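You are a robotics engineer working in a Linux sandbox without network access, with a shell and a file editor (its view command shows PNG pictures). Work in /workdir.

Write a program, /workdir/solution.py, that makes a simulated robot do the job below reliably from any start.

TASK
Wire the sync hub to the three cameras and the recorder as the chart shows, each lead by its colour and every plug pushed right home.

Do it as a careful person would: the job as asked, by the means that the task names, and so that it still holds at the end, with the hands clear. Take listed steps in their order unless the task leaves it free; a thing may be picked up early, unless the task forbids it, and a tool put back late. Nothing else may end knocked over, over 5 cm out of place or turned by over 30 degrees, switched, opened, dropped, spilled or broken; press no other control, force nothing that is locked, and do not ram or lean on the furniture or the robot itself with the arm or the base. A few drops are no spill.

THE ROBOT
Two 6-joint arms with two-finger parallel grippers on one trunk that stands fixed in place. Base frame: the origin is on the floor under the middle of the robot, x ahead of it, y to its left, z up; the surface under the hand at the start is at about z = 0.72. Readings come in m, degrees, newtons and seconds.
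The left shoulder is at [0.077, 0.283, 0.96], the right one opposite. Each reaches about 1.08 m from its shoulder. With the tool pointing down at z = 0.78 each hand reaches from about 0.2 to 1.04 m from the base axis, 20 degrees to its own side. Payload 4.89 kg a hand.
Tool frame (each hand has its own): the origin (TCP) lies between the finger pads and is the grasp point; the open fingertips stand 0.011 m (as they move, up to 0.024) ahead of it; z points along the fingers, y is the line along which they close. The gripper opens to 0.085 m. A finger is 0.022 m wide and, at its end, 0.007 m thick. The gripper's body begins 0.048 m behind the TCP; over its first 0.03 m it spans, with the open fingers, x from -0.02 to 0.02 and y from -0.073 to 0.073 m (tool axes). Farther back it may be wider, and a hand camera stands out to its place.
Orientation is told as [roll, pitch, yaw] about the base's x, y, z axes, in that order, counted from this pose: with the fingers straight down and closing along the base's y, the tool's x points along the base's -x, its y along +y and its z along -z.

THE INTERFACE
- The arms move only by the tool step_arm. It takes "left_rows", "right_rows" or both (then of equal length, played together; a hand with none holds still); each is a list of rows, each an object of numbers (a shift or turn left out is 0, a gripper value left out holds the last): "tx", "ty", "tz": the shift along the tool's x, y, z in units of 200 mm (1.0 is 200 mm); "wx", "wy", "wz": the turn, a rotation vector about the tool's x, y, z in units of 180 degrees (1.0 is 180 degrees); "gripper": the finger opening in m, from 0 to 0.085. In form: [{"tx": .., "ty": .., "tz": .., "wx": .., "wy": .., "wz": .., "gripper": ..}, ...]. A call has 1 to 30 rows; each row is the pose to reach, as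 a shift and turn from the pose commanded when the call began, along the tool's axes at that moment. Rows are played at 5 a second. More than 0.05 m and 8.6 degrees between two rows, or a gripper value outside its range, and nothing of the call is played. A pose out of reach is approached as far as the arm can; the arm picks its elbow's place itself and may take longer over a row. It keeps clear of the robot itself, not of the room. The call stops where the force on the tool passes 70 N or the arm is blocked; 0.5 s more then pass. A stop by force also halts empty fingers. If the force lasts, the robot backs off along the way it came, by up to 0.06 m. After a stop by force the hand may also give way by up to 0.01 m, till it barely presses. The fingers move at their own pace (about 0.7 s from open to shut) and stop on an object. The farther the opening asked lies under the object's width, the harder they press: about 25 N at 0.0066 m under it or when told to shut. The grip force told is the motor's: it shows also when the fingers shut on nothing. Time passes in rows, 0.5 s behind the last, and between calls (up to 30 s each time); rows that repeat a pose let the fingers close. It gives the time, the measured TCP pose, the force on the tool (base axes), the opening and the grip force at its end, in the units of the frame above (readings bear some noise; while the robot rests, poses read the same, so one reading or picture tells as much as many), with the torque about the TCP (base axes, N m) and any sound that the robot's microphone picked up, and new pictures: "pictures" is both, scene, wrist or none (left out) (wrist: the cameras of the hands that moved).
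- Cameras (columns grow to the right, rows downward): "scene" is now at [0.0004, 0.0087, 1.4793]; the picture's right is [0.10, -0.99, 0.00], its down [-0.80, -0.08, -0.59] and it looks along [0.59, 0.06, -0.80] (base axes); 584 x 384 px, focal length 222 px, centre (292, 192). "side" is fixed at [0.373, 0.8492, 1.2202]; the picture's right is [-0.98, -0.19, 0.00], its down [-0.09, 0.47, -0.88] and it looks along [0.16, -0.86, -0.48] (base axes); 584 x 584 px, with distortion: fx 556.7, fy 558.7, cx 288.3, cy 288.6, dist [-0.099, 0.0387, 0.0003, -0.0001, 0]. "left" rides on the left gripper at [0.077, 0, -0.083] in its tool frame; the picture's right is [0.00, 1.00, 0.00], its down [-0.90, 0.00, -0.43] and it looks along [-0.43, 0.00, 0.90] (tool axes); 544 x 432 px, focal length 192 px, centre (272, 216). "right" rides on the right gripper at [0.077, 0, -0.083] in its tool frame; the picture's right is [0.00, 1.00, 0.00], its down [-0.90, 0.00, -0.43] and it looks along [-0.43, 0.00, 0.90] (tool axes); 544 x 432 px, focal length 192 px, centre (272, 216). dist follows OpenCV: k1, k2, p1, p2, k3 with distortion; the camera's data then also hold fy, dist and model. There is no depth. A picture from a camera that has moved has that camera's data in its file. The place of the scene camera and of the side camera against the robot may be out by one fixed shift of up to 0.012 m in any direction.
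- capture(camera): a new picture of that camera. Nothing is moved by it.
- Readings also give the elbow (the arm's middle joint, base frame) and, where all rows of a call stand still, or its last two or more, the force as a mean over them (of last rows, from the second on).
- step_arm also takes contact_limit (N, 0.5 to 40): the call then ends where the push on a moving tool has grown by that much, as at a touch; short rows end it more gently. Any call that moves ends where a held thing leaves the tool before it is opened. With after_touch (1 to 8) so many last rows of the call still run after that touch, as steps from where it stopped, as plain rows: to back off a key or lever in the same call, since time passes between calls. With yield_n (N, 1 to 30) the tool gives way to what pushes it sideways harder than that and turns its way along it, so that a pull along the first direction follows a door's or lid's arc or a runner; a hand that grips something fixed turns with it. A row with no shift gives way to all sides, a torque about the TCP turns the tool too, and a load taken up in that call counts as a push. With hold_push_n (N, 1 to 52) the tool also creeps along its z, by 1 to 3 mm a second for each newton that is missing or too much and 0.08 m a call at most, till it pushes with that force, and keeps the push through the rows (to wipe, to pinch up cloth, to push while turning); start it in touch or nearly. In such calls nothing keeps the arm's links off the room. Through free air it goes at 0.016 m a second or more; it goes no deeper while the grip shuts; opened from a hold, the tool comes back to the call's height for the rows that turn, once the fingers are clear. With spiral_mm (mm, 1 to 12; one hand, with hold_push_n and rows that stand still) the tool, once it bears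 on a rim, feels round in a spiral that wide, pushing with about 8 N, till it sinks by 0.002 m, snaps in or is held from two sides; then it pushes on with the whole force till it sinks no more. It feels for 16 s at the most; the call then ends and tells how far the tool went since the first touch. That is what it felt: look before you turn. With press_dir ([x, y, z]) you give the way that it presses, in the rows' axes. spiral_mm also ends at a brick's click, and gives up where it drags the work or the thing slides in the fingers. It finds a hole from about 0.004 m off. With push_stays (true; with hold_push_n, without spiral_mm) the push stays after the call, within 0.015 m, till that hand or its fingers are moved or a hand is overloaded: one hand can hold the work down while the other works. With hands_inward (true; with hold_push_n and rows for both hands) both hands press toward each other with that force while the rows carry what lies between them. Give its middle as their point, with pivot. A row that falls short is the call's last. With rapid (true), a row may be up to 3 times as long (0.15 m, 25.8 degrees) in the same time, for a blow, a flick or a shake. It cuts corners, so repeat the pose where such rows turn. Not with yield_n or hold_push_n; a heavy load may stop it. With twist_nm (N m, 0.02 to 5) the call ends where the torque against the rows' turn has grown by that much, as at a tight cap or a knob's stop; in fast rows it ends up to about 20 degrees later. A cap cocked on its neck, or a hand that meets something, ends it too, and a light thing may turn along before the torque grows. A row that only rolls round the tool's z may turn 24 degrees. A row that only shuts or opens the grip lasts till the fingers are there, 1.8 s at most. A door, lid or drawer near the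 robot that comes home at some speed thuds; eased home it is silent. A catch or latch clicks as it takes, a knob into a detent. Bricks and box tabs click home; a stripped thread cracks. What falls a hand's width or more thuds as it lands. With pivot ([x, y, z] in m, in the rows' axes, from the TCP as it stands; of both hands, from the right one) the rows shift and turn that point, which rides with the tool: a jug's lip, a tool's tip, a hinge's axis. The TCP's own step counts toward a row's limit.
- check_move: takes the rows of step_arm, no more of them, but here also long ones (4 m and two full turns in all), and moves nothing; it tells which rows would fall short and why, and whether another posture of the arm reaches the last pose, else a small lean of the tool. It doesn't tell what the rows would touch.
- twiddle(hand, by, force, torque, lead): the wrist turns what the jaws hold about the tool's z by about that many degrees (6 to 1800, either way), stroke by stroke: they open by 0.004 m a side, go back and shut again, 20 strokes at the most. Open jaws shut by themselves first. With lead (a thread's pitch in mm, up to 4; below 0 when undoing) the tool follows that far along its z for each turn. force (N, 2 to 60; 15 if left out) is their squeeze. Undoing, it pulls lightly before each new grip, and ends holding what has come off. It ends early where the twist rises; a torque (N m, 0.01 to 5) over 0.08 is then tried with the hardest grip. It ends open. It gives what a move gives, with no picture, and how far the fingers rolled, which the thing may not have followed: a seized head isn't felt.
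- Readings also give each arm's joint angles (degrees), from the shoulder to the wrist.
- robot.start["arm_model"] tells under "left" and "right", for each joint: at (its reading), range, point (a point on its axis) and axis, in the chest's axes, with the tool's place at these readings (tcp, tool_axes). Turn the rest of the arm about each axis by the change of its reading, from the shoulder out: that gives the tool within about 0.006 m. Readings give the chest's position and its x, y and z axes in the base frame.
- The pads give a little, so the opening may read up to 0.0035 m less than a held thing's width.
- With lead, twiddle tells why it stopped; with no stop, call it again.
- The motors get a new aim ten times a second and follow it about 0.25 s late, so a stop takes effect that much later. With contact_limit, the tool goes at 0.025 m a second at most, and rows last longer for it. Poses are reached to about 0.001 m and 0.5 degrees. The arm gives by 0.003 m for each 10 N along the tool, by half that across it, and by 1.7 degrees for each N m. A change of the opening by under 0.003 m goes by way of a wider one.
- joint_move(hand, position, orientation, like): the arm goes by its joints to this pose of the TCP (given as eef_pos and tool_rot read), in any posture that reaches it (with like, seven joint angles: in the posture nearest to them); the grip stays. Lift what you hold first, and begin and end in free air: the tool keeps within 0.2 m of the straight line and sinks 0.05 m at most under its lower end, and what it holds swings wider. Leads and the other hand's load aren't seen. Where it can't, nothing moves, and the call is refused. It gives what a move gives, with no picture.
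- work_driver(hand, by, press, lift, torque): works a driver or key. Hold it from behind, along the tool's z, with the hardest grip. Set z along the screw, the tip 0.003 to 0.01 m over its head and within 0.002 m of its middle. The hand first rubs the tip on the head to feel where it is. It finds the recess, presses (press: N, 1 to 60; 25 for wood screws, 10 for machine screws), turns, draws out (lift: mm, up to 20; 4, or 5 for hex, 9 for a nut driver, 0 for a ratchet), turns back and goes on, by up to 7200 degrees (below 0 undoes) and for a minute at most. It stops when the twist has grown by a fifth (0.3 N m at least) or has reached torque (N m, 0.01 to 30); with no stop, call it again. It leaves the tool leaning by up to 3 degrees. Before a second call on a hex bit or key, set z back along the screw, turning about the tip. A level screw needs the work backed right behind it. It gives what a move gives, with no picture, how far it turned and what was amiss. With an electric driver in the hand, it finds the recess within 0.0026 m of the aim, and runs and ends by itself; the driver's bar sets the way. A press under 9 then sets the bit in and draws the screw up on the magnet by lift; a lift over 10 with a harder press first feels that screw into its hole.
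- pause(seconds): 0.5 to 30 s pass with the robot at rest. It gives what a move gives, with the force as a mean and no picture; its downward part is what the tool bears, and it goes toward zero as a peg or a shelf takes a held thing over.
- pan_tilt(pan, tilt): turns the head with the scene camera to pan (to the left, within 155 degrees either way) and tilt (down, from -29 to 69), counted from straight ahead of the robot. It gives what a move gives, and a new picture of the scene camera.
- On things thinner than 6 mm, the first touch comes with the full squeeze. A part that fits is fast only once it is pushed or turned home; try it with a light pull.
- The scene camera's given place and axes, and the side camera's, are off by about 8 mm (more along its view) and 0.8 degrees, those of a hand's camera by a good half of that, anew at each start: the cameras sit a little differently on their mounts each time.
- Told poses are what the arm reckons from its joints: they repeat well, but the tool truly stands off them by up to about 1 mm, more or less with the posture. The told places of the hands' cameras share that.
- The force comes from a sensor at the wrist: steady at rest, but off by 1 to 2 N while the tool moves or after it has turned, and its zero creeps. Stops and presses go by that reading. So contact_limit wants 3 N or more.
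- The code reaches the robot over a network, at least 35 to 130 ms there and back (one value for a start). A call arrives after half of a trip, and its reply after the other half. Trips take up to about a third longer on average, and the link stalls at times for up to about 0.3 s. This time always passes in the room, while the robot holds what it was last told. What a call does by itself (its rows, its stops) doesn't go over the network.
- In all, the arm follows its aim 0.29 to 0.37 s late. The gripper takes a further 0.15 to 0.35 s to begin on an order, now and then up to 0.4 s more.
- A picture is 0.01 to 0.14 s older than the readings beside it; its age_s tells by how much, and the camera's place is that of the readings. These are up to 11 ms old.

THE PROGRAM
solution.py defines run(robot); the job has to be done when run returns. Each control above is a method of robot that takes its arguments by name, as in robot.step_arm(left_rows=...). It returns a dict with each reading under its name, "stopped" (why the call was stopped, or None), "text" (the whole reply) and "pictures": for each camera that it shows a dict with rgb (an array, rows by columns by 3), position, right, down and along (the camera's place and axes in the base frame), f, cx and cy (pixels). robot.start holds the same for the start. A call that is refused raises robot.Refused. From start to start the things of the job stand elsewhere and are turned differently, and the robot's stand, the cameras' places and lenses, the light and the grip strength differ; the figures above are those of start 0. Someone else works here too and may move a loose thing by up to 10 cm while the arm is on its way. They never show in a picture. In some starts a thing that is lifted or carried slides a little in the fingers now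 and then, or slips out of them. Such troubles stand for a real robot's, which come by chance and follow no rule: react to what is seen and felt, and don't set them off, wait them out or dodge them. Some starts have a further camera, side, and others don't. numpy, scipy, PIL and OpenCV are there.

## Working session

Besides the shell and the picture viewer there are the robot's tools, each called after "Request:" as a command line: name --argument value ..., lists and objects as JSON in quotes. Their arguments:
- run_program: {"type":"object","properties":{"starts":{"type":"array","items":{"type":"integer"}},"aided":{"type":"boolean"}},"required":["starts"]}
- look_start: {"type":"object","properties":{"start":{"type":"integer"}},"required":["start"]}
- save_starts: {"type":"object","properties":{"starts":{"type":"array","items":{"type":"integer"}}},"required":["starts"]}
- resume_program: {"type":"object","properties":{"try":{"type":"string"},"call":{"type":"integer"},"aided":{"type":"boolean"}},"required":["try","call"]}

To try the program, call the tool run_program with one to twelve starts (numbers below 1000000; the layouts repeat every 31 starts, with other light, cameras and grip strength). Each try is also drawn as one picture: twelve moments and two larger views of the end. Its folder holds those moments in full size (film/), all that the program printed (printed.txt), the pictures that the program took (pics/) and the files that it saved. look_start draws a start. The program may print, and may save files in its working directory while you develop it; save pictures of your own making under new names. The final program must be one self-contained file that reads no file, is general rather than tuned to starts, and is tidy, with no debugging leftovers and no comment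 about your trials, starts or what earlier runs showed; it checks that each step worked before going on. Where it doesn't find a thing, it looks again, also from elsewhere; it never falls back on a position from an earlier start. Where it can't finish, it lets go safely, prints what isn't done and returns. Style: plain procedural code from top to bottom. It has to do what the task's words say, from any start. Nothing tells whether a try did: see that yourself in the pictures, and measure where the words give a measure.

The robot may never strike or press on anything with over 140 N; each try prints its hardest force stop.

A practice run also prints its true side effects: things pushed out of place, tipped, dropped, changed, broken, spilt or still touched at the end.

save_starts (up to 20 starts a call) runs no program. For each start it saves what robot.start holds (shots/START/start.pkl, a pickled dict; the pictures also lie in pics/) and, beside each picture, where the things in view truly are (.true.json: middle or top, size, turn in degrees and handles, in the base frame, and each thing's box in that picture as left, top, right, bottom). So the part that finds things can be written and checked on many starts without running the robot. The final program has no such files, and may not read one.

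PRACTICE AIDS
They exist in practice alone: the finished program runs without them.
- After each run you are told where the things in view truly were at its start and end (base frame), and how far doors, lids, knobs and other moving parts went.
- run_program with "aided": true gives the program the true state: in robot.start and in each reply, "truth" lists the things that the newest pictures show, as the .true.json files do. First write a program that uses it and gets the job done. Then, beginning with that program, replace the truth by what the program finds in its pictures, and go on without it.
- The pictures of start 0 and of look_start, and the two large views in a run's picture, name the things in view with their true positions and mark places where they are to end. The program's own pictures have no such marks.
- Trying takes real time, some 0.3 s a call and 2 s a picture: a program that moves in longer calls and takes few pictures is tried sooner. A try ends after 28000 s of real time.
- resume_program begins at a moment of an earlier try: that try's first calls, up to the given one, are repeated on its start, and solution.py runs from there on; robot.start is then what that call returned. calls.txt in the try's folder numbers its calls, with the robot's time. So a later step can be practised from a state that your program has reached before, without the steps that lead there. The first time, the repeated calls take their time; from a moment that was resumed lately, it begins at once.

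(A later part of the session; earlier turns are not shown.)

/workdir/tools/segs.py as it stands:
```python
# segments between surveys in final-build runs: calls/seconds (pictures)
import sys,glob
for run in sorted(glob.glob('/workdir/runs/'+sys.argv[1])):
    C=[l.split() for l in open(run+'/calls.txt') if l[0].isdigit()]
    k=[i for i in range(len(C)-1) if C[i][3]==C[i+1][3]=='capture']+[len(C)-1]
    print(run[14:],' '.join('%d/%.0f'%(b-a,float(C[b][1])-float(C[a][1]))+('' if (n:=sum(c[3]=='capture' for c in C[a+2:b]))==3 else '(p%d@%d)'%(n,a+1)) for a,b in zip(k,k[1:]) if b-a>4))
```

Request:
run_program --starts '[186,193,196,197,201,202,204,206,207,208,212,215]'

```text
start 186: the program ran to its end; ended at 514 s after 262 calls; force stops 0; side effects: none; picture: runs/041_start186/film.png
truly, at the start (base frame, m): red sync lead middle [0.446, -0.028, 0.723]; red plug middle [0.437, 0.22, 0.727], turned 8.0 degrees; red plug middle [0.437, -0.277, 0.727], turned 178.0 degrees; white sync lead middle [0.478, 0.041, 0.723]; white plug middle [0.455, 0.286, 0.727], turned 5.0 degrees; white plug middle [0.505, -0.204, 0.727], turned -174.0 degrees; yellow sync lead middle [0.628, -0.058, 0.723]; yellow plug middle [0.67, 0.185, 0.727], turned -12.0 degrees; yellow plug middle [0.581, -0.301, 0.727], turned 171.0 degrees; black sync lead middle [0.644, 0.143, 0.724]; black plug middle [0.672, 0.387, 0.727], turned -9.0 degrees; black plug middle [0.587, -0.094, 0.728], turned 153.0 degrees; green sync lead middle [0.626, 0.05, 0.724]; green plug middle [0.652, 0.298, 0.73], turned -9.0 degrees; green plug middle [0.586, -0.195, 0.727], turned 173.0 degrees; round bubble level middle [0.525, 0.447, 0.729], turned 0.0 degrees
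truly, at the end (base frame, m): red sync lead middle [0.757, 0.173, 0.84]; red plug middle [0.717, 0.31, 0.775], turned 59.0 degrees; red plug middle [0.717, 0.093, 0.775], turned -180.0 degrees; white sync lead middle [0.762, -0.074, 0.787]; white plug middle [0.717, 0.007, 0.778], turned 1.0 degrees; white plug middle [0.717, -0.197, 0.778], turned -180.0 degrees; yellow sync lead middle [0.787, 0.015, 0.833]; yellow plug middle [0.717, 0.136, 0.775], turned 1.0 degrees; yellow plug middle [0.717, -0.117, 0.775], turned 121.0 degrees; black sync lead middle [0.733, -0.129, 0.793]; black plug middle [0.717, -0.036, 0.777], turned -1.0 degrees; black plug middle [0.717, -0.243, 0.777], turned 30.0 degrees; green sync lead middle [0.775, 0.107, 0.803]; green plug middle [0.717, 0.05, 0.775], turned -178.0 degrees; green plug middle [0.717, 0.22, 0.775], turned 60.0 degrees; white pattern block middle [0.461, 0.575, 0.732], turned -90.0 degrees
All five leads are plugged in.

start 193: the program ran to its end; ended at 538 s after 275 calls; force stops 0; side effects: none; picture: runs/041_start193/film.png
truly, at the start (base frame, m): red sync lead middle [0.607, -0.391, 0.723]; red plug middle [0.573, -0.144, 0.727], turned 8.0 degrees; red plug middle [0.642, -0.637, 0.727], turned -172.0 degrees; white sync lead middle [0.67, -0.243, 0.723]; white plug middle [0.688, 0.004, 0.727], turned -4.0 degrees; white plug middle [0.653, -0.488, 0.728], turned 176.0 degrees; yellow sync lead middle [0.729, -0.362, 0.724]; yellow plug middle [0.707, -0.117, 0.727], turned 3.0 degrees; yellow plug middle [0.738, -0.609, 0.727], turned -178.0 degrees; black sync lead middle [0.722, -0.219, 0.723]; black plug middle [0.727, 0.022, 0.727], turned 11.0 degrees; black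 plug middle [0.654, -0.453, 0.736], turned 158.0 degrees; green sync lead middle [0.805, -0.307, 0.723]; green plug middle [0.786, -0.058, 0.727], turned 4.0 degrees; green plug middle [0.822, -0.555, 0.727], turned -176.0 degrees; yellow pattern block middle [0.611, 0.097, 0.732], turned -86.0 degrees
truly, at the end (base frame, m): red sync lead middle [0.935, -0.17, 0.821]; red plug middle [0.867, -0.04, 0.775], turned 59.0 degrees; red plug middle [0.867, -0.257, 0.775], turned 180.0 degrees; white sync lead middle [0.916, -0.422, 0.782]; white plug middle [0.867, -0.547, 0.778], turned 180.0 degrees; white plug middle [0.867, -0.343, 0.778], turned 0.0 degrees; yellow sync lead middle [0.932, -0.329, 0.826]; yellow plug middle [0.867, -0.214, 0.775], turned 0.0 degrees; yellow plug middle [0.867, -0.467, 0.775], turned 120.0 degrees; black sync lead middle [0.886, -0.46, 0.802]; black plug middle [0.867, -0.386, 0.777], turned 0.0 degrees; black plug middle [0.867, -0.593, 0.777], turned 120.0 degrees; green sync lead middle [0.917, -0.212, 0.78]; green plug middle [0.867, -0.13, 0.775], turned 60.0 degrees; green plug middle [0.867, -0.3, 0.775], turned -91.0 degrees; white pattern block middle [0.611, 0.225, 0.732], turned -90.0 degrees
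All five leads are plugged in.

start 196: the program ran to its end; ended at 545 s after 286 calls; force stops 0; side effects: none; picture: runs/041_start196/film.png
truly, at the start (base frame, m): red sync lead middle [0.422, -0.005, 0.723]; red plug middle [0.431, 0.243, 0.727], turned -2.0 degrees; red plug middle [0.413, -0.254, 0.727], turned 178.0 degrees; white sync lead middle [0.494, 0.033, 0.723]; white plug middle [0.488, 0.28, 0.727], turned 1.0 degrees; white plug middle [0.501, -0.213, 0.727], turned -179.0 degrees; yellow sync lead middle [0.623, -0.046, 0.723]; yellow plug middle [0.589, 0.198, 0.727], turned 0.0 degrees; yellow plug middle [0.68, -0.289, 0.727], turned -167.0 degrees; black sync lead middle [0.567, 0.123, 0.723]; black plug middle [0.544, 0.369, 0.727], turned 6.0 degrees; black plug middle [0.591, -0.122, 0.727], turned -175.0 degrees; green sync lead middle [0.644, 0.064, 0.724]; green plug middle [0.629, 0.311, 0.727], turned 5.0 degrees; green plug middle [0.627, -0.184, 0.728], turned 179.0 degrees; round bubble level middle [0.525, 0.447, 0.729], turned 0.0 degrees
truly, at the end (base frame, m): red sync lead middle [0.753, 0.173, 0.845]; red plug middle [0.717, 0.31, 0.775], turned 61.0 degrees; red plug middle [0.717, 0.093, 0.775], turned -180.0 degrees; white sync lead middle [0.758, -0.072, 0.788]; white plug middle [0.717, 0.007, 0.778], turned 1.0 degrees; white plug middle [0.717, -0.197, 0.778], turned 180.0 degrees; yellow sync lead middle [0.705, 0.005, 0.802]; yellow plug middle [0.717, -0.117, 0.775], turned 121.0 degrees; yellow plug middle [0.717, 0.136, 0.775], turned -90.0 degrees; black sync lead middle [0.745, -0.108, 0.82]; black plug middle [0.717, -0.036, 0.777], turned 2.0 degrees; black plug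 middle [0.717, -0.243, 0.777], turned 121.0 degrees; green sync lead middle [0.776, 0.112, 0.806]; green plug middle [0.717, 0.22, 0.775], turned 60.0 degrees; green plug middle [0.717, 0.05, 0.775], turned 180.0 degrees; white pattern block middle [0.461, 0.575, 0.732], turned -90.0 degrees
All five leads are plugged in.

start 197: the program ran to its end; ended at 534 s after 280 calls; force stops 0; side effects: none; picture: runs/041_start197/film.png
truly, at the start (base frame, m): red sync lead middle [0.6, -0.045, 0.724]; red plug middle [0.618, 0.203, 0.727], turned -4.0 degrees; red plug middle [0.576, -0.292, 0.727], turned 175.0 degrees; white sync lead middle [0.511, 0.042, 0.723]; white plug middle [0.49, 0.288, 0.727], turned 5.0 degrees; white plug middle [0.532, -0.203, 0.727], turned -175.0 degrees; yellow sync lead middle [0.598, 0.077, 0.723]; yellow plug middle [0.6, 0.325, 0.727], turned 0.0 degrees; yellow plug middle [0.61, -0.171, 0.728], turned -173.0 degrees; black sync lead middle [0.662, 0.111, 0.723]; black plug middle [0.655, 0.358, 0.727], turned 2.0 degrees; black plug middle [0.67, -0.136, 0.727], turned -178.0 degrees; green sync lead middle [0.703, -0.038, 0.723]; green plug middle [0.697, 0.212, 0.727], turned 1.0 degrees; green plug middle [0.706, -0.286, 0.727], turned -179.0 degrees; round bubble level middle [0.575, 0.447, 0.729], turned 0.0 degrees
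truly, at the end (base frame, m): red sync lead middle [0.835, 0.181, 0.826]; red plug middle [0.767, 0.31, 0.775], turned 59.0 degrees; red plug middle [0.767, 0.093, 0.775], turned -180.0 degrees; white sync lead middle [0.814, -0.071, 0.782]; white plug middle [0.767, -0.197, 0.778], turned 180.0 degrees; white plug middle [0.767, 0.007, 0.777], turned 0.0 degrees; yellow sync lead middle [0.77, 0.01, 0.812]; yellow plug middle [0.767, 0.136, 0.775], turned -90.0 degrees; yellow plug middle [0.767, -0.117, 0.775], turned 120.0 degrees; black sync lead middle [0.794, -0.109, 0.819]; black plug middle [0.767, -0.036, 0.777], turned 1.0 degrees; black plug middle [0.767, -0.243, 0.777], turned 121.0 degrees; green sync lead middle [0.826, 0.117, 0.803]; green plug middle [0.767, 0.22, 0.775], turned 59.0 degrees; green plug middle [0.767, 0.05, 0.775], turned -179.0 degrees; white pattern block middle [0.511, 0.575, 0.732], turned -90.0 degrees
All five leads are plugged in.

start 201: the program ran to its end; ended at 525 s after 275 calls; force stops 0; side effects: none; picture: runs/041_start201/film.png
truly, at the start (base frame, m): red sync lead middle [0.534, -0.008, 0.724]; red plug middle [0.479, 0.225, 0.727], turned -4.0 degrees; red plug middle [0.585, -0.241, 0.727], turned 175.0 degrees; white sync lead middle [0.523, 0.047, 0.723]; white plug middle [0.542, 0.293, 0.727], turned -4.0 degrees; white plug middle [0.504, -0.198, 0.727], turned 176.0 degrees; yellow sync lead middle [0.638, -0.044, 0.724]; yellow plug middle [0.588, 0.199, 0.727], turned 11.0 degrees; yellow plug middle [0.692, -0.285, 0.727], turned -164.0 degrees; black sync lead middle [0.645, 0.176, 0.723]; black plug middle [0.654, 0.42, 0.727], turned -5.0 degrees; black plug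 middle [0.605, -0.067, 0.727], turned 167.0 degrees; green sync lead middle [0.687, 0.054, 0.723]; green plug middle [0.695, 0.302, 0.727], turned -1.0 degrees; green plug middle [0.682, -0.195, 0.727], turned 179.0 degrees; round bubble level middle [0.575, 0.497, 0.729], turned 0.0 degrees
truly, at the end (base frame, m): red sync lead middle [0.836, 0.228, 0.826]; red plug middle [0.767, 0.36, 0.775], turned 59.0 degrees; red plug middle [0.767, 0.143, 0.775], turned 180.0 degrees; white sync lead middle [0.815, -0.021, 0.782]; white plug middle [0.767, -0.147, 0.778], turned 179.0 degrees; white plug middle [0.767, 0.057, 0.777], turned 1.0 degrees; yellow sync lead middle [0.834, 0.061, 0.821]; yellow plug middle [0.767, -0.067, 0.775], turned 120.0 degrees; yellow plug middle [0.767, 0.186, 0.775], turned 1.0 degrees; black sync lead middle [0.789, -0.061, 0.802]; black plug middle [0.767, 0.014, 0.777], turned -1.0 degrees; black plug middle [0.767, -0.193, 0.777], turned 120.0 degrees; green sync lead middle [0.826, 0.162, 0.803]; green plug middle [0.767, 0.27, 0.775], turned 60.0 degrees; green plug middle [0.767, 0.1, 0.775], turned -179.0 degrees; white pattern block middle [0.511, 0.625, 0.732], turned -90.0 degrees
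All five leads are plugged in.

start 202: the program ran to its end; ended at 548 s after 274 calls; force stops 0; side effects: none; picture: runs/041_start202/film.png
truly, at the start (base frame, m): red sync lead middle [0.592, -0.429, 0.723]; red plug middle [0.547, -0.184, 0.727], turned 10.0 degrees; red plug middle [0.637, -0.674, 0.727], turned -170.0 degrees; white sync lead middle [0.669, -0.291, 0.723]; white plug middle [0.704, -0.046, 0.727], turned -8.0 degrees; white plug middle [0.635, -0.535, 0.727], turned 172.0 degrees; yellow sync lead middle [0.741, -0.429, 0.723]; yellow plug middle [0.724, -0.181, 0.727], turned 4.0 degrees; yellow plug middle [0.759, -0.678, 0.727], turned -176.0 degrees; black sync lead middle [0.778, -0.251, 0.723]; black plug middle [0.79, -0.008, 0.727], turned 4.0 degrees; black plug middle [0.758, -0.494, 0.727], turned 176.0 degrees; green sync lead middle [0.801, -0.34, 0.724]; green plug middle [0.75, -0.104, 0.728], turned 25.0 degrees; green plug middle [0.782, -0.585, 0.727], turned 174.0 degrees; black marker post middle [0.683, 0.609, 0.786], turned 0.0 degrees
truly, at the end (base frame, m): red sync lead middle [0.906, -0.178, 0.84]; red plug middle [0.867, -0.257, 0.775], turned 179.0 degrees; red plug middle [0.867, -0.04, 0.775], turned 58.0 degrees; white sync lead middle [0.911, -0.42, 0.783]; white plug middle [0.867, -0.547, 0.777], turned 179.0 degrees; white plug middle [0.867, -0.343, 0.777], turned 0.0 degrees; yellow sync lead middle [0.93, -0.327, 0.834]; yellow plug middle [0.867, -0.214, 0.775], turned -1.0 degrees; yellow plug middle [0.867, -0.467, 0.775], turned 120.0 degrees; black sync lead middle [0.887, -0.458, 0.8]; black plug middle [0.867, -0.386, 0.777], turned 0.0 degrees; black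 plug middle [0.867, -0.593, 0.777], turned 120.0 degrees; green sync lead middle [0.928, -0.239, 0.81]; green plug middle [0.867, -0.13, 0.775], turned 59.0 degrees; green plug middle [0.867, -0.3, 0.775], turned 179.0 degrees; white pattern block middle [0.611, 0.225, 0.732], turned -90.0 degrees
All five leads are plugged in.

start 204: the program ran to its end; ended at 540 s after 274 calls; force stops 0; side effects: none; picture: runs/041_start204/film.png
truly, at the start (base frame, m): red sync lead middle [0.464, 0.007, 0.723]; red plug middle [0.426, 0.253, 0.727], turned 9.0 degrees; red plug middle [0.503, -0.239, 0.727], turned -171.0 degrees; white sync lead middle [0.587, 0.093, 0.723]; white plug middle [0.556, 0.338, 0.727], turned 7.0 degrees; white plug middle [0.619, -0.151, 0.727], turned -173.0 degrees; yellow sync lead middle [0.573, -0.063, 0.723]; yellow plug middle [0.596, 0.184, 0.728], turned -5.0 degrees; yellow plug middle [0.552, -0.311, 0.727], turned 175.0 degrees; black sync lead middle [0.698, -0.108, 0.724]; black plug middle [0.646, 0.132, 0.727], turned 9.0 degrees; black plug middle [0.731, -0.352, 0.727], turned -177.0 degrees; green sync lead middle [0.695, -0.071, 0.723]; green plug middle [0.713, 0.175, 0.727], turned 1.0 degrees; green plug middle [0.677, -0.317, 0.727], turned 177.0 degrees; round bubble level middle [0.575, 0.397, 0.729], turned 0.0 degrees
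truly, at the end (base frame, m): red sync lead middle [0.826, 0.126, 0.812]; red plug middle [0.767, 0.26, 0.775], turned 60.0 degrees; red plug middle [0.767, 0.043, 0.775], turned -180.0 degrees; white sync lead middle [0.809, -0.121, 0.788]; white plug middle [0.767, -0.043, 0.778], turned 1.0 degrees; white plug middle [0.767, -0.247, 0.778], turned -179.0 degrees; yellow sync lead middle [0.773, -0.026, 0.841]; yellow plug middle [0.767, 0.086, 0.775], turned -1.0 degrees; yellow plug middle [0.767, -0.167, 0.775], turned 121.0 degrees; black sync lead middle [0.732, -0.182, 0.782]; black plug middle [0.767, -0.086, 0.777], turned -90.0 degrees; black plug middle [0.767, -0.293, 0.777], turned 120.0 degrees; green sync lead middle [0.824, 0.063, 0.802]; green plug middle [0.767, 0.17, 0.775], turned 60.0 degrees; green plug middle [0.767, 0.0, 0.775], turned -179.0 degrees; white pattern block middle [0.511, 0.525, 0.732], turned -90.0 degrees
All five leads are plugged in.

start 206: the program ran to its end; ended at 557 s after 272 calls; force stops 0; side effects: none; picture: runs/041_start206/film.png
truly, at the start (base frame, m): red sync lead middle [0.476, 0.038, 0.723]; red plug middle [0.497, 0.286, 0.727], turned -5.0 degrees; red plug middle [0.456, -0.21, 0.727], turned 175.0 degrees; white sync lead middle [0.549, 0.091, 0.723]; white plug middle [0.535, 0.337, 0.727], turned 3.0 degrees; white plug middle [0.564, -0.155, 0.727], turned -177.0 degrees; yellow sync lead middle [0.602, 0.03, 0.723]; yellow plug middle [0.591, 0.279, 0.727], turned 3.0 degrees; yellow plug middle [0.615, -0.219, 0.727], turned -177.0 degrees; black sync lead middle [0.655, 0.212, 0.723]; black plug middle [0.69, 0.456, 0.727], turned -8.0 degrees; black plug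 middle [0.62, -0.032, 0.727], turned 172.0 degrees; green sync lead middle [0.718, -0.004, 0.723]; green plug middle [0.709, 0.245, 0.727], turned 2.0 degrees; green plug middle [0.726, -0.252, 0.727], turned -178.0 degrees; round bubble level middle [0.575, 0.497, 0.729], turned 0.0 degrees
truly, at the end (base frame, m): red sync lead middle [0.807, 0.223, 0.838]; red plug middle [0.767, 0.36, 0.775], turned 59.0 degrees; red plug middle [0.767, 0.143, 0.775], turned -180.0 degrees; white sync lead middle [0.81, -0.023, 0.787]; white plug middle [0.767, 0.057, 0.777], turned 1.0 degrees; white plug middle [0.767, -0.147, 0.778], turned 180.0 degrees; yellow sync lead middle [0.836, 0.068, 0.835]; yellow plug middle [0.767, 0.186, 0.775], turned 0.0 degrees; yellow plug middle [0.767, -0.067, 0.775], turned 120.0 degrees; black sync lead middle [0.789, -0.061, 0.798]; black plug middle [0.767, 0.014, 0.777], turned 0.0 degrees; black plug middle [0.767, -0.193, 0.777], turned 121.0 degrees; green sync lead middle [0.829, 0.162, 0.806]; green plug middle [0.767, 0.27, 0.775], turned 59.0 degrees; green plug middle [0.767, 0.1, 0.775], turned -180.0 degrees; white pattern block middle [0.511, 0.625, 0.732], turned -90.0 degrees
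All five leads are plugged in.

start 207: the program ran to its end; ended at 547 s after 273 calls; force stops 0; side effects: none; picture: runs/041_start207/film.png
truly, at the start (base frame, m): red sync lead middle [0.468, 0.018, 0.723]; red plug middle [0.454, 0.267, 0.727], turned 3.0 degrees; red plug middle [0.482, -0.23, 0.727], turned -177.0 degrees; white sync lead middle [0.588, 0.049, 0.723]; white plug middle [0.613, 0.294, 0.727], turned -5.0 degrees; white plug middle [0.567, -0.196, 0.727], turned 175.0 degrees; yellow sync lead middle [0.61, -0.048, 0.723]; yellow plug middle [0.617, 0.201, 0.727], turned -1.0 degrees; yellow plug middle [0.611, -0.298, 0.727], turned -179.0 degrees; black sync lead middle [0.65, 0.099, 0.723]; black plug middle [0.679, 0.344, 0.727], turned -7.0 degrees; black plug middle [0.621, -0.146, 0.727], turned 173.0 degrees; green sync lead middle [0.714, 0.102, 0.723]; green plug middle [0.724, 0.352, 0.727], turned -4.0 degrees; green plug middle [0.711, -0.146, 0.727], turned 179.0 degrees; round bubble level middle [0.575, 0.397, 0.729], turned 0.0 degrees
truly, at the end (base frame, m): red sync lead middle [0.825, 0.126, 0.812]; red plug middle [0.767, 0.26, 0.775], turned 61.0 degrees; red plug middle [0.767, 0.043, 0.775], turned 180.0 degrees; white sync lead middle [0.805, -0.128, 0.803]; white plug middle [0.767, -0.043, 0.778], turned 0.0 degrees; white plug middle [0.767, -0.247, 0.778], turned -180.0 degrees; yellow sync lead middle [0.771, -0.03, 0.835]; yellow plug middle [0.767, 0.086, 0.775], turned 0.0 degrees; yellow plug middle [0.767, -0.167, 0.775], turned 121.0 degrees; black sync lead middle [0.783, -0.16, 0.81]; black plug middle [0.768, -0.086, 0.777], turned 1.0 degrees; black plug middle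 [0.767, -0.293, 0.777], turned 121.0 degrees; green sync lead middle [0.827, 0.059, 0.807]; green plug middle [0.767, 0.17, 0.775], turned 60.0 degrees; green plug middle [0.767, 0.0, 0.775], turned 180.0 degrees; white pattern block middle [0.511, 0.525, 0.732], turned -90.0 degrees
All five leads are plugged in.

start 208: the program ran to its end; ended at 513 s after 271 calls; force stops 0; side effects: none; picture: runs/041_start208/film.png
truly, at the start (base frame, m): red sync lead middle [0.483, 0.062, 0.723]; red plug middle [0.484, 0.311, 0.727], turned 0.0 degrees; red plug middle [0.482, -0.187, 0.727], turned 180.0 degrees; white sync lead middle [0.537, -0.003, 0.723]; white plug middle [0.534, 0.244, 0.727], turned 1.0 degrees; white plug middle [0.541, -0.249, 0.727], turned -179.0 degrees; yellow sync lead middle [0.602, 0.028, 0.723]; yellow plug middle [0.611, 0.277, 0.727], turned -2.0 degrees; yellow plug middle [0.594, -0.221, 0.727], turned 178.0 degrees; black sync lead middle [0.696, 0.065, 0.724]; black plug middle [0.685, 0.308, 0.727], turned 10.0 degrees; black plug middle [0.662, -0.177, 0.728], turned 159.0 degrees; green sync lead middle [0.684, -0.086, 0.724]; green plug middle [0.639, 0.148, 0.727], turned 28.0 degrees; green plug middle [0.682, -0.331, 0.727], turned -179.0 degrees; round bubble level middle [0.575, 0.397, 0.729], turned 0.0 degrees
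truly, at the end (base frame, m): red sync lead middle [0.825, 0.126, 0.812]; red plug middle [0.767, 0.26, 0.775], turned 60.0 degrees; red plug middle [0.767, 0.043, 0.775], turned -180.0 degrees; white sync lead middle [0.809, -0.12, 0.793]; white plug middle [0.767, -0.043, 0.778], turned 0.0 degrees; white plug middle [0.767, -0.247, 0.777], turned -180.0 degrees; yellow sync lead middle [0.836, -0.032, 0.841]; yellow plug middle [0.767, 0.086, 0.775], turned -1.0 degrees; yellow plug middle [0.767, -0.167, 0.775], turned 120.0 degrees; black sync lead middle [0.792, -0.188, 0.8]; black plug middle [0.767, -0.293, 0.777], turned -60.0 degrees; black plug middle [0.767, -0.086, 0.777], turned 89.0 degrees; green sync lead middle [0.823, 0.059, 0.799]; green plug middle [0.767, 0.17, 0.775], turned 60.0 degrees; green plug middle [0.767, 0.0, 0.775], turned 180.0 degrees; white pattern block middle [0.511, 0.525, 0.732], turned -90.0 degrees
All five leads are plugged in.

start 212: the program ran to its end; ended at 514 s after 273 calls; force stops 0; side effects: none; picture: runs/041_start212/film.png
truly, at the start (base frame, m): red sync lead middle [0.497, 0.083, 0.724]; red plug middle [0.48, 0.331, 0.727], turned 4.0 degrees; red plug middle [0.496, -0.166, 0.727], turned -178.0 degrees; white sync lead middle [0.507, 0.005, 0.723]; white plug middle [0.453, 0.243, 0.727], turned 7.0 degrees; white plug middle [0.562, -0.233, 0.727], turned -168.0 degrees; yellow sync lead middle [0.6, -0.128, 0.723]; yellow plug middle [0.607, 0.121, 0.727], turned -1.0 degrees; yellow plug middle [0.595, -0.377, 0.727], turned 179.0 degrees; black sync lead middle [0.651, 0.067, 0.723]; black plug middle [0.659, 0.314, 0.727], turned -2.0 degrees; black plug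 middle [0.643, -0.179, 0.727], turned 178.0 degrees; green sync lead middle [0.694, -0.035, 0.723]; green plug middle [0.667, 0.213, 0.727], turned 6.0 degrees; green plug middle [0.719, -0.283, 0.727], turned -174.0 degrees; yellow pattern block middle [0.511, 0.397, 0.732], turned -86.0 degrees
truly, at the end (base frame, m): red sync lead middle [0.826, 0.126, 0.812]; red plug middle [0.767, 0.26, 0.775], turned 60.0 degrees; red plug middle [0.767, 0.043, 0.775], turned 180.0 degrees; white sync lead middle [0.812, -0.121, 0.787]; white plug middle [0.767, -0.043, 0.777], turned 0.0 degrees; white plug middle [0.767, -0.247, 0.778], turned -180.0 degrees; yellow sync lead middle [0.837, -0.035, 0.838]; yellow plug middle [0.767, 0.086, 0.775], turned 0.0 degrees; yellow plug middle [0.767, -0.167, 0.775], turned 120.0 degrees; black sync lead middle [0.793, -0.153, 0.818]; black plug middle [0.767, -0.086, 0.777], turned 0.0 degrees; black plug middle [0.767, -0.293, 0.777], turned 121.0 degrees; green sync lead middle [0.818, 0.061, 0.791]; green plug middle [0.767, 0.17, 0.775], turned 59.0 degrees; green plug middle [0.767, 0.0, 0.775], turned 180.0 degrees; white pattern block middle [0.511, 0.525, 0.732], turned -90.0 degrees
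All five leads are plugged in.

start 215: the program ran to its end; ended at 477 s after 261 calls; force stops 0; side effects: none; picture: runs/041_start215/film.png
truly, at the start (base frame, m): red sync lead middle [0.463, -0.004, 0.723]; red plug middle [0.504, 0.241, 0.727], turned -9.0 degrees; red plug middle [0.423, -0.25, 0.727], turned 171.0 degrees; white sync lead middle [0.602, -0.017, 0.723]; white plug middle [0.563, 0.227, 0.727], turned 10.0 degrees; white plug middle [0.661, -0.255, 0.728], turned -159.0 degrees; yellow sync lead middle [0.675, -0.138, 0.724]; yellow plug middle [0.717, 0.104, 0.727], turned 0.0 degrees; yellow plug middle [0.608, -0.376, 0.727], turned 169.0 degrees; black sync lead middle [0.685, 0.116, 0.723]; black plug middle [0.713, 0.359, 0.727], turned -7.0 degrees; black plug middle [0.652, -0.128, 0.727], turned 177.0 degrees; green sync lead middle [0.675, 0.023, 0.724]; green plug middle [0.667, 0.271, 0.727], turned 0.0 degrees; green plug middle [0.677, -0.221, 0.727], turned 168.0 degrees; round bubble level middle [0.575, 0.397, 0.729], turned 0.0 degrees
truly, at the end (base frame, m): red sync lead middle [0.827, 0.131, 0.804]; red plug middle [0.767, 0.26, 0.775], turned 60.0 degrees; red plug middle [0.767, 0.043, 0.775], turned -180.0 degrees; white sync lead middle [0.813, -0.123, 0.788]; white plug middle [0.767, -0.043, 0.778], turned 0.0 degrees; white plug middle [0.767, -0.247, 0.778], turned 180.0 degrees; yellow sync lead middle [0.834, -0.035, 0.823]; yellow plug middle [0.767, 0.086, 0.775], turned -1.0 degrees; yellow plug middle [0.767, -0.167, 0.775], turned 120.0 degrees; black sync lead middle [0.795, -0.158, 0.82]; black plug middle [0.767, -0.086, 0.777], turned 0.0 degrees; black plug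 middle [0.767, -0.293, 0.777], turned 121.0 degrees; green sync lead middle [0.828, 0.064, 0.8]; green plug middle [0.767, 0.17, 0.775], turned 59.0 degrees; green plug middle [0.767, 0.0, 0.775], turned 180.0 degrees; white pattern block middle [0.511, 0.525, 0.732], turned -90.0 degrees
All five leads are plugged in.
```

```bash
cd /workdir; python3 tools/segs.py '041_*' | cut -c1-200; cmp solution.py v/solution_041.py
```

```text
041_start186 25/56 24/42 26/53 24/52 25/52 24/41 25/53 24/48 26/53 23/45
041_start193 26/60 24/49 11/21(p1@66) 27/56 24/42 25/51 24/42 25/52 24/41 26/60 23/43
041_start196 25/55 24/40 11/20(p1@65) 27/56 24/41 25/56 24/41 26/51 24/42 26/52 34/73(p4@252)
041_start197 26/57 24/40 11/20(p1@66) 25/51 24/49 26/52 24/41 25/49 24/41 26/53 29/61(p4@251)
041_start201 27/59 24/44 11/21(p1@67) 25/51 24/43 25/52 24/42 26/53 24/43 26/52 23/48
041_start202 26/54 24/45 11/20(p1@66) 25/62 24/46 26/56 24/41 25/58 24/42 26/59 23/47
041_start204 26/55 24/41 11/20(p1@66) 27/55 24/51 25/49 24/41 25/56 24/48 25/60 23/43
041_start206 25/58 24/44 11/22(p1@65) 25/53 24/44 25/54 24/53 25/65 24/44 26/59 23/43
041_start207 26/54 24/49 11/20(p1@66) 25/50 24/50 25/54 24/46 25/51 24/50 26/53 23/49
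041_start208 25/54 24/42 11/20(p1@65) 25/50 24/42 25/49 24/42 25/50 24/47 25/52 23/47
041_start212 25/52 24/42 11/20(p1@65) 25/50 25/43 25/58 24/47 25/50 24/39 26/56 23/40
041_start215 25/53 24/43 25/49 24/40 25/50 24/41 25/50 24/41 26/52 23/41
```

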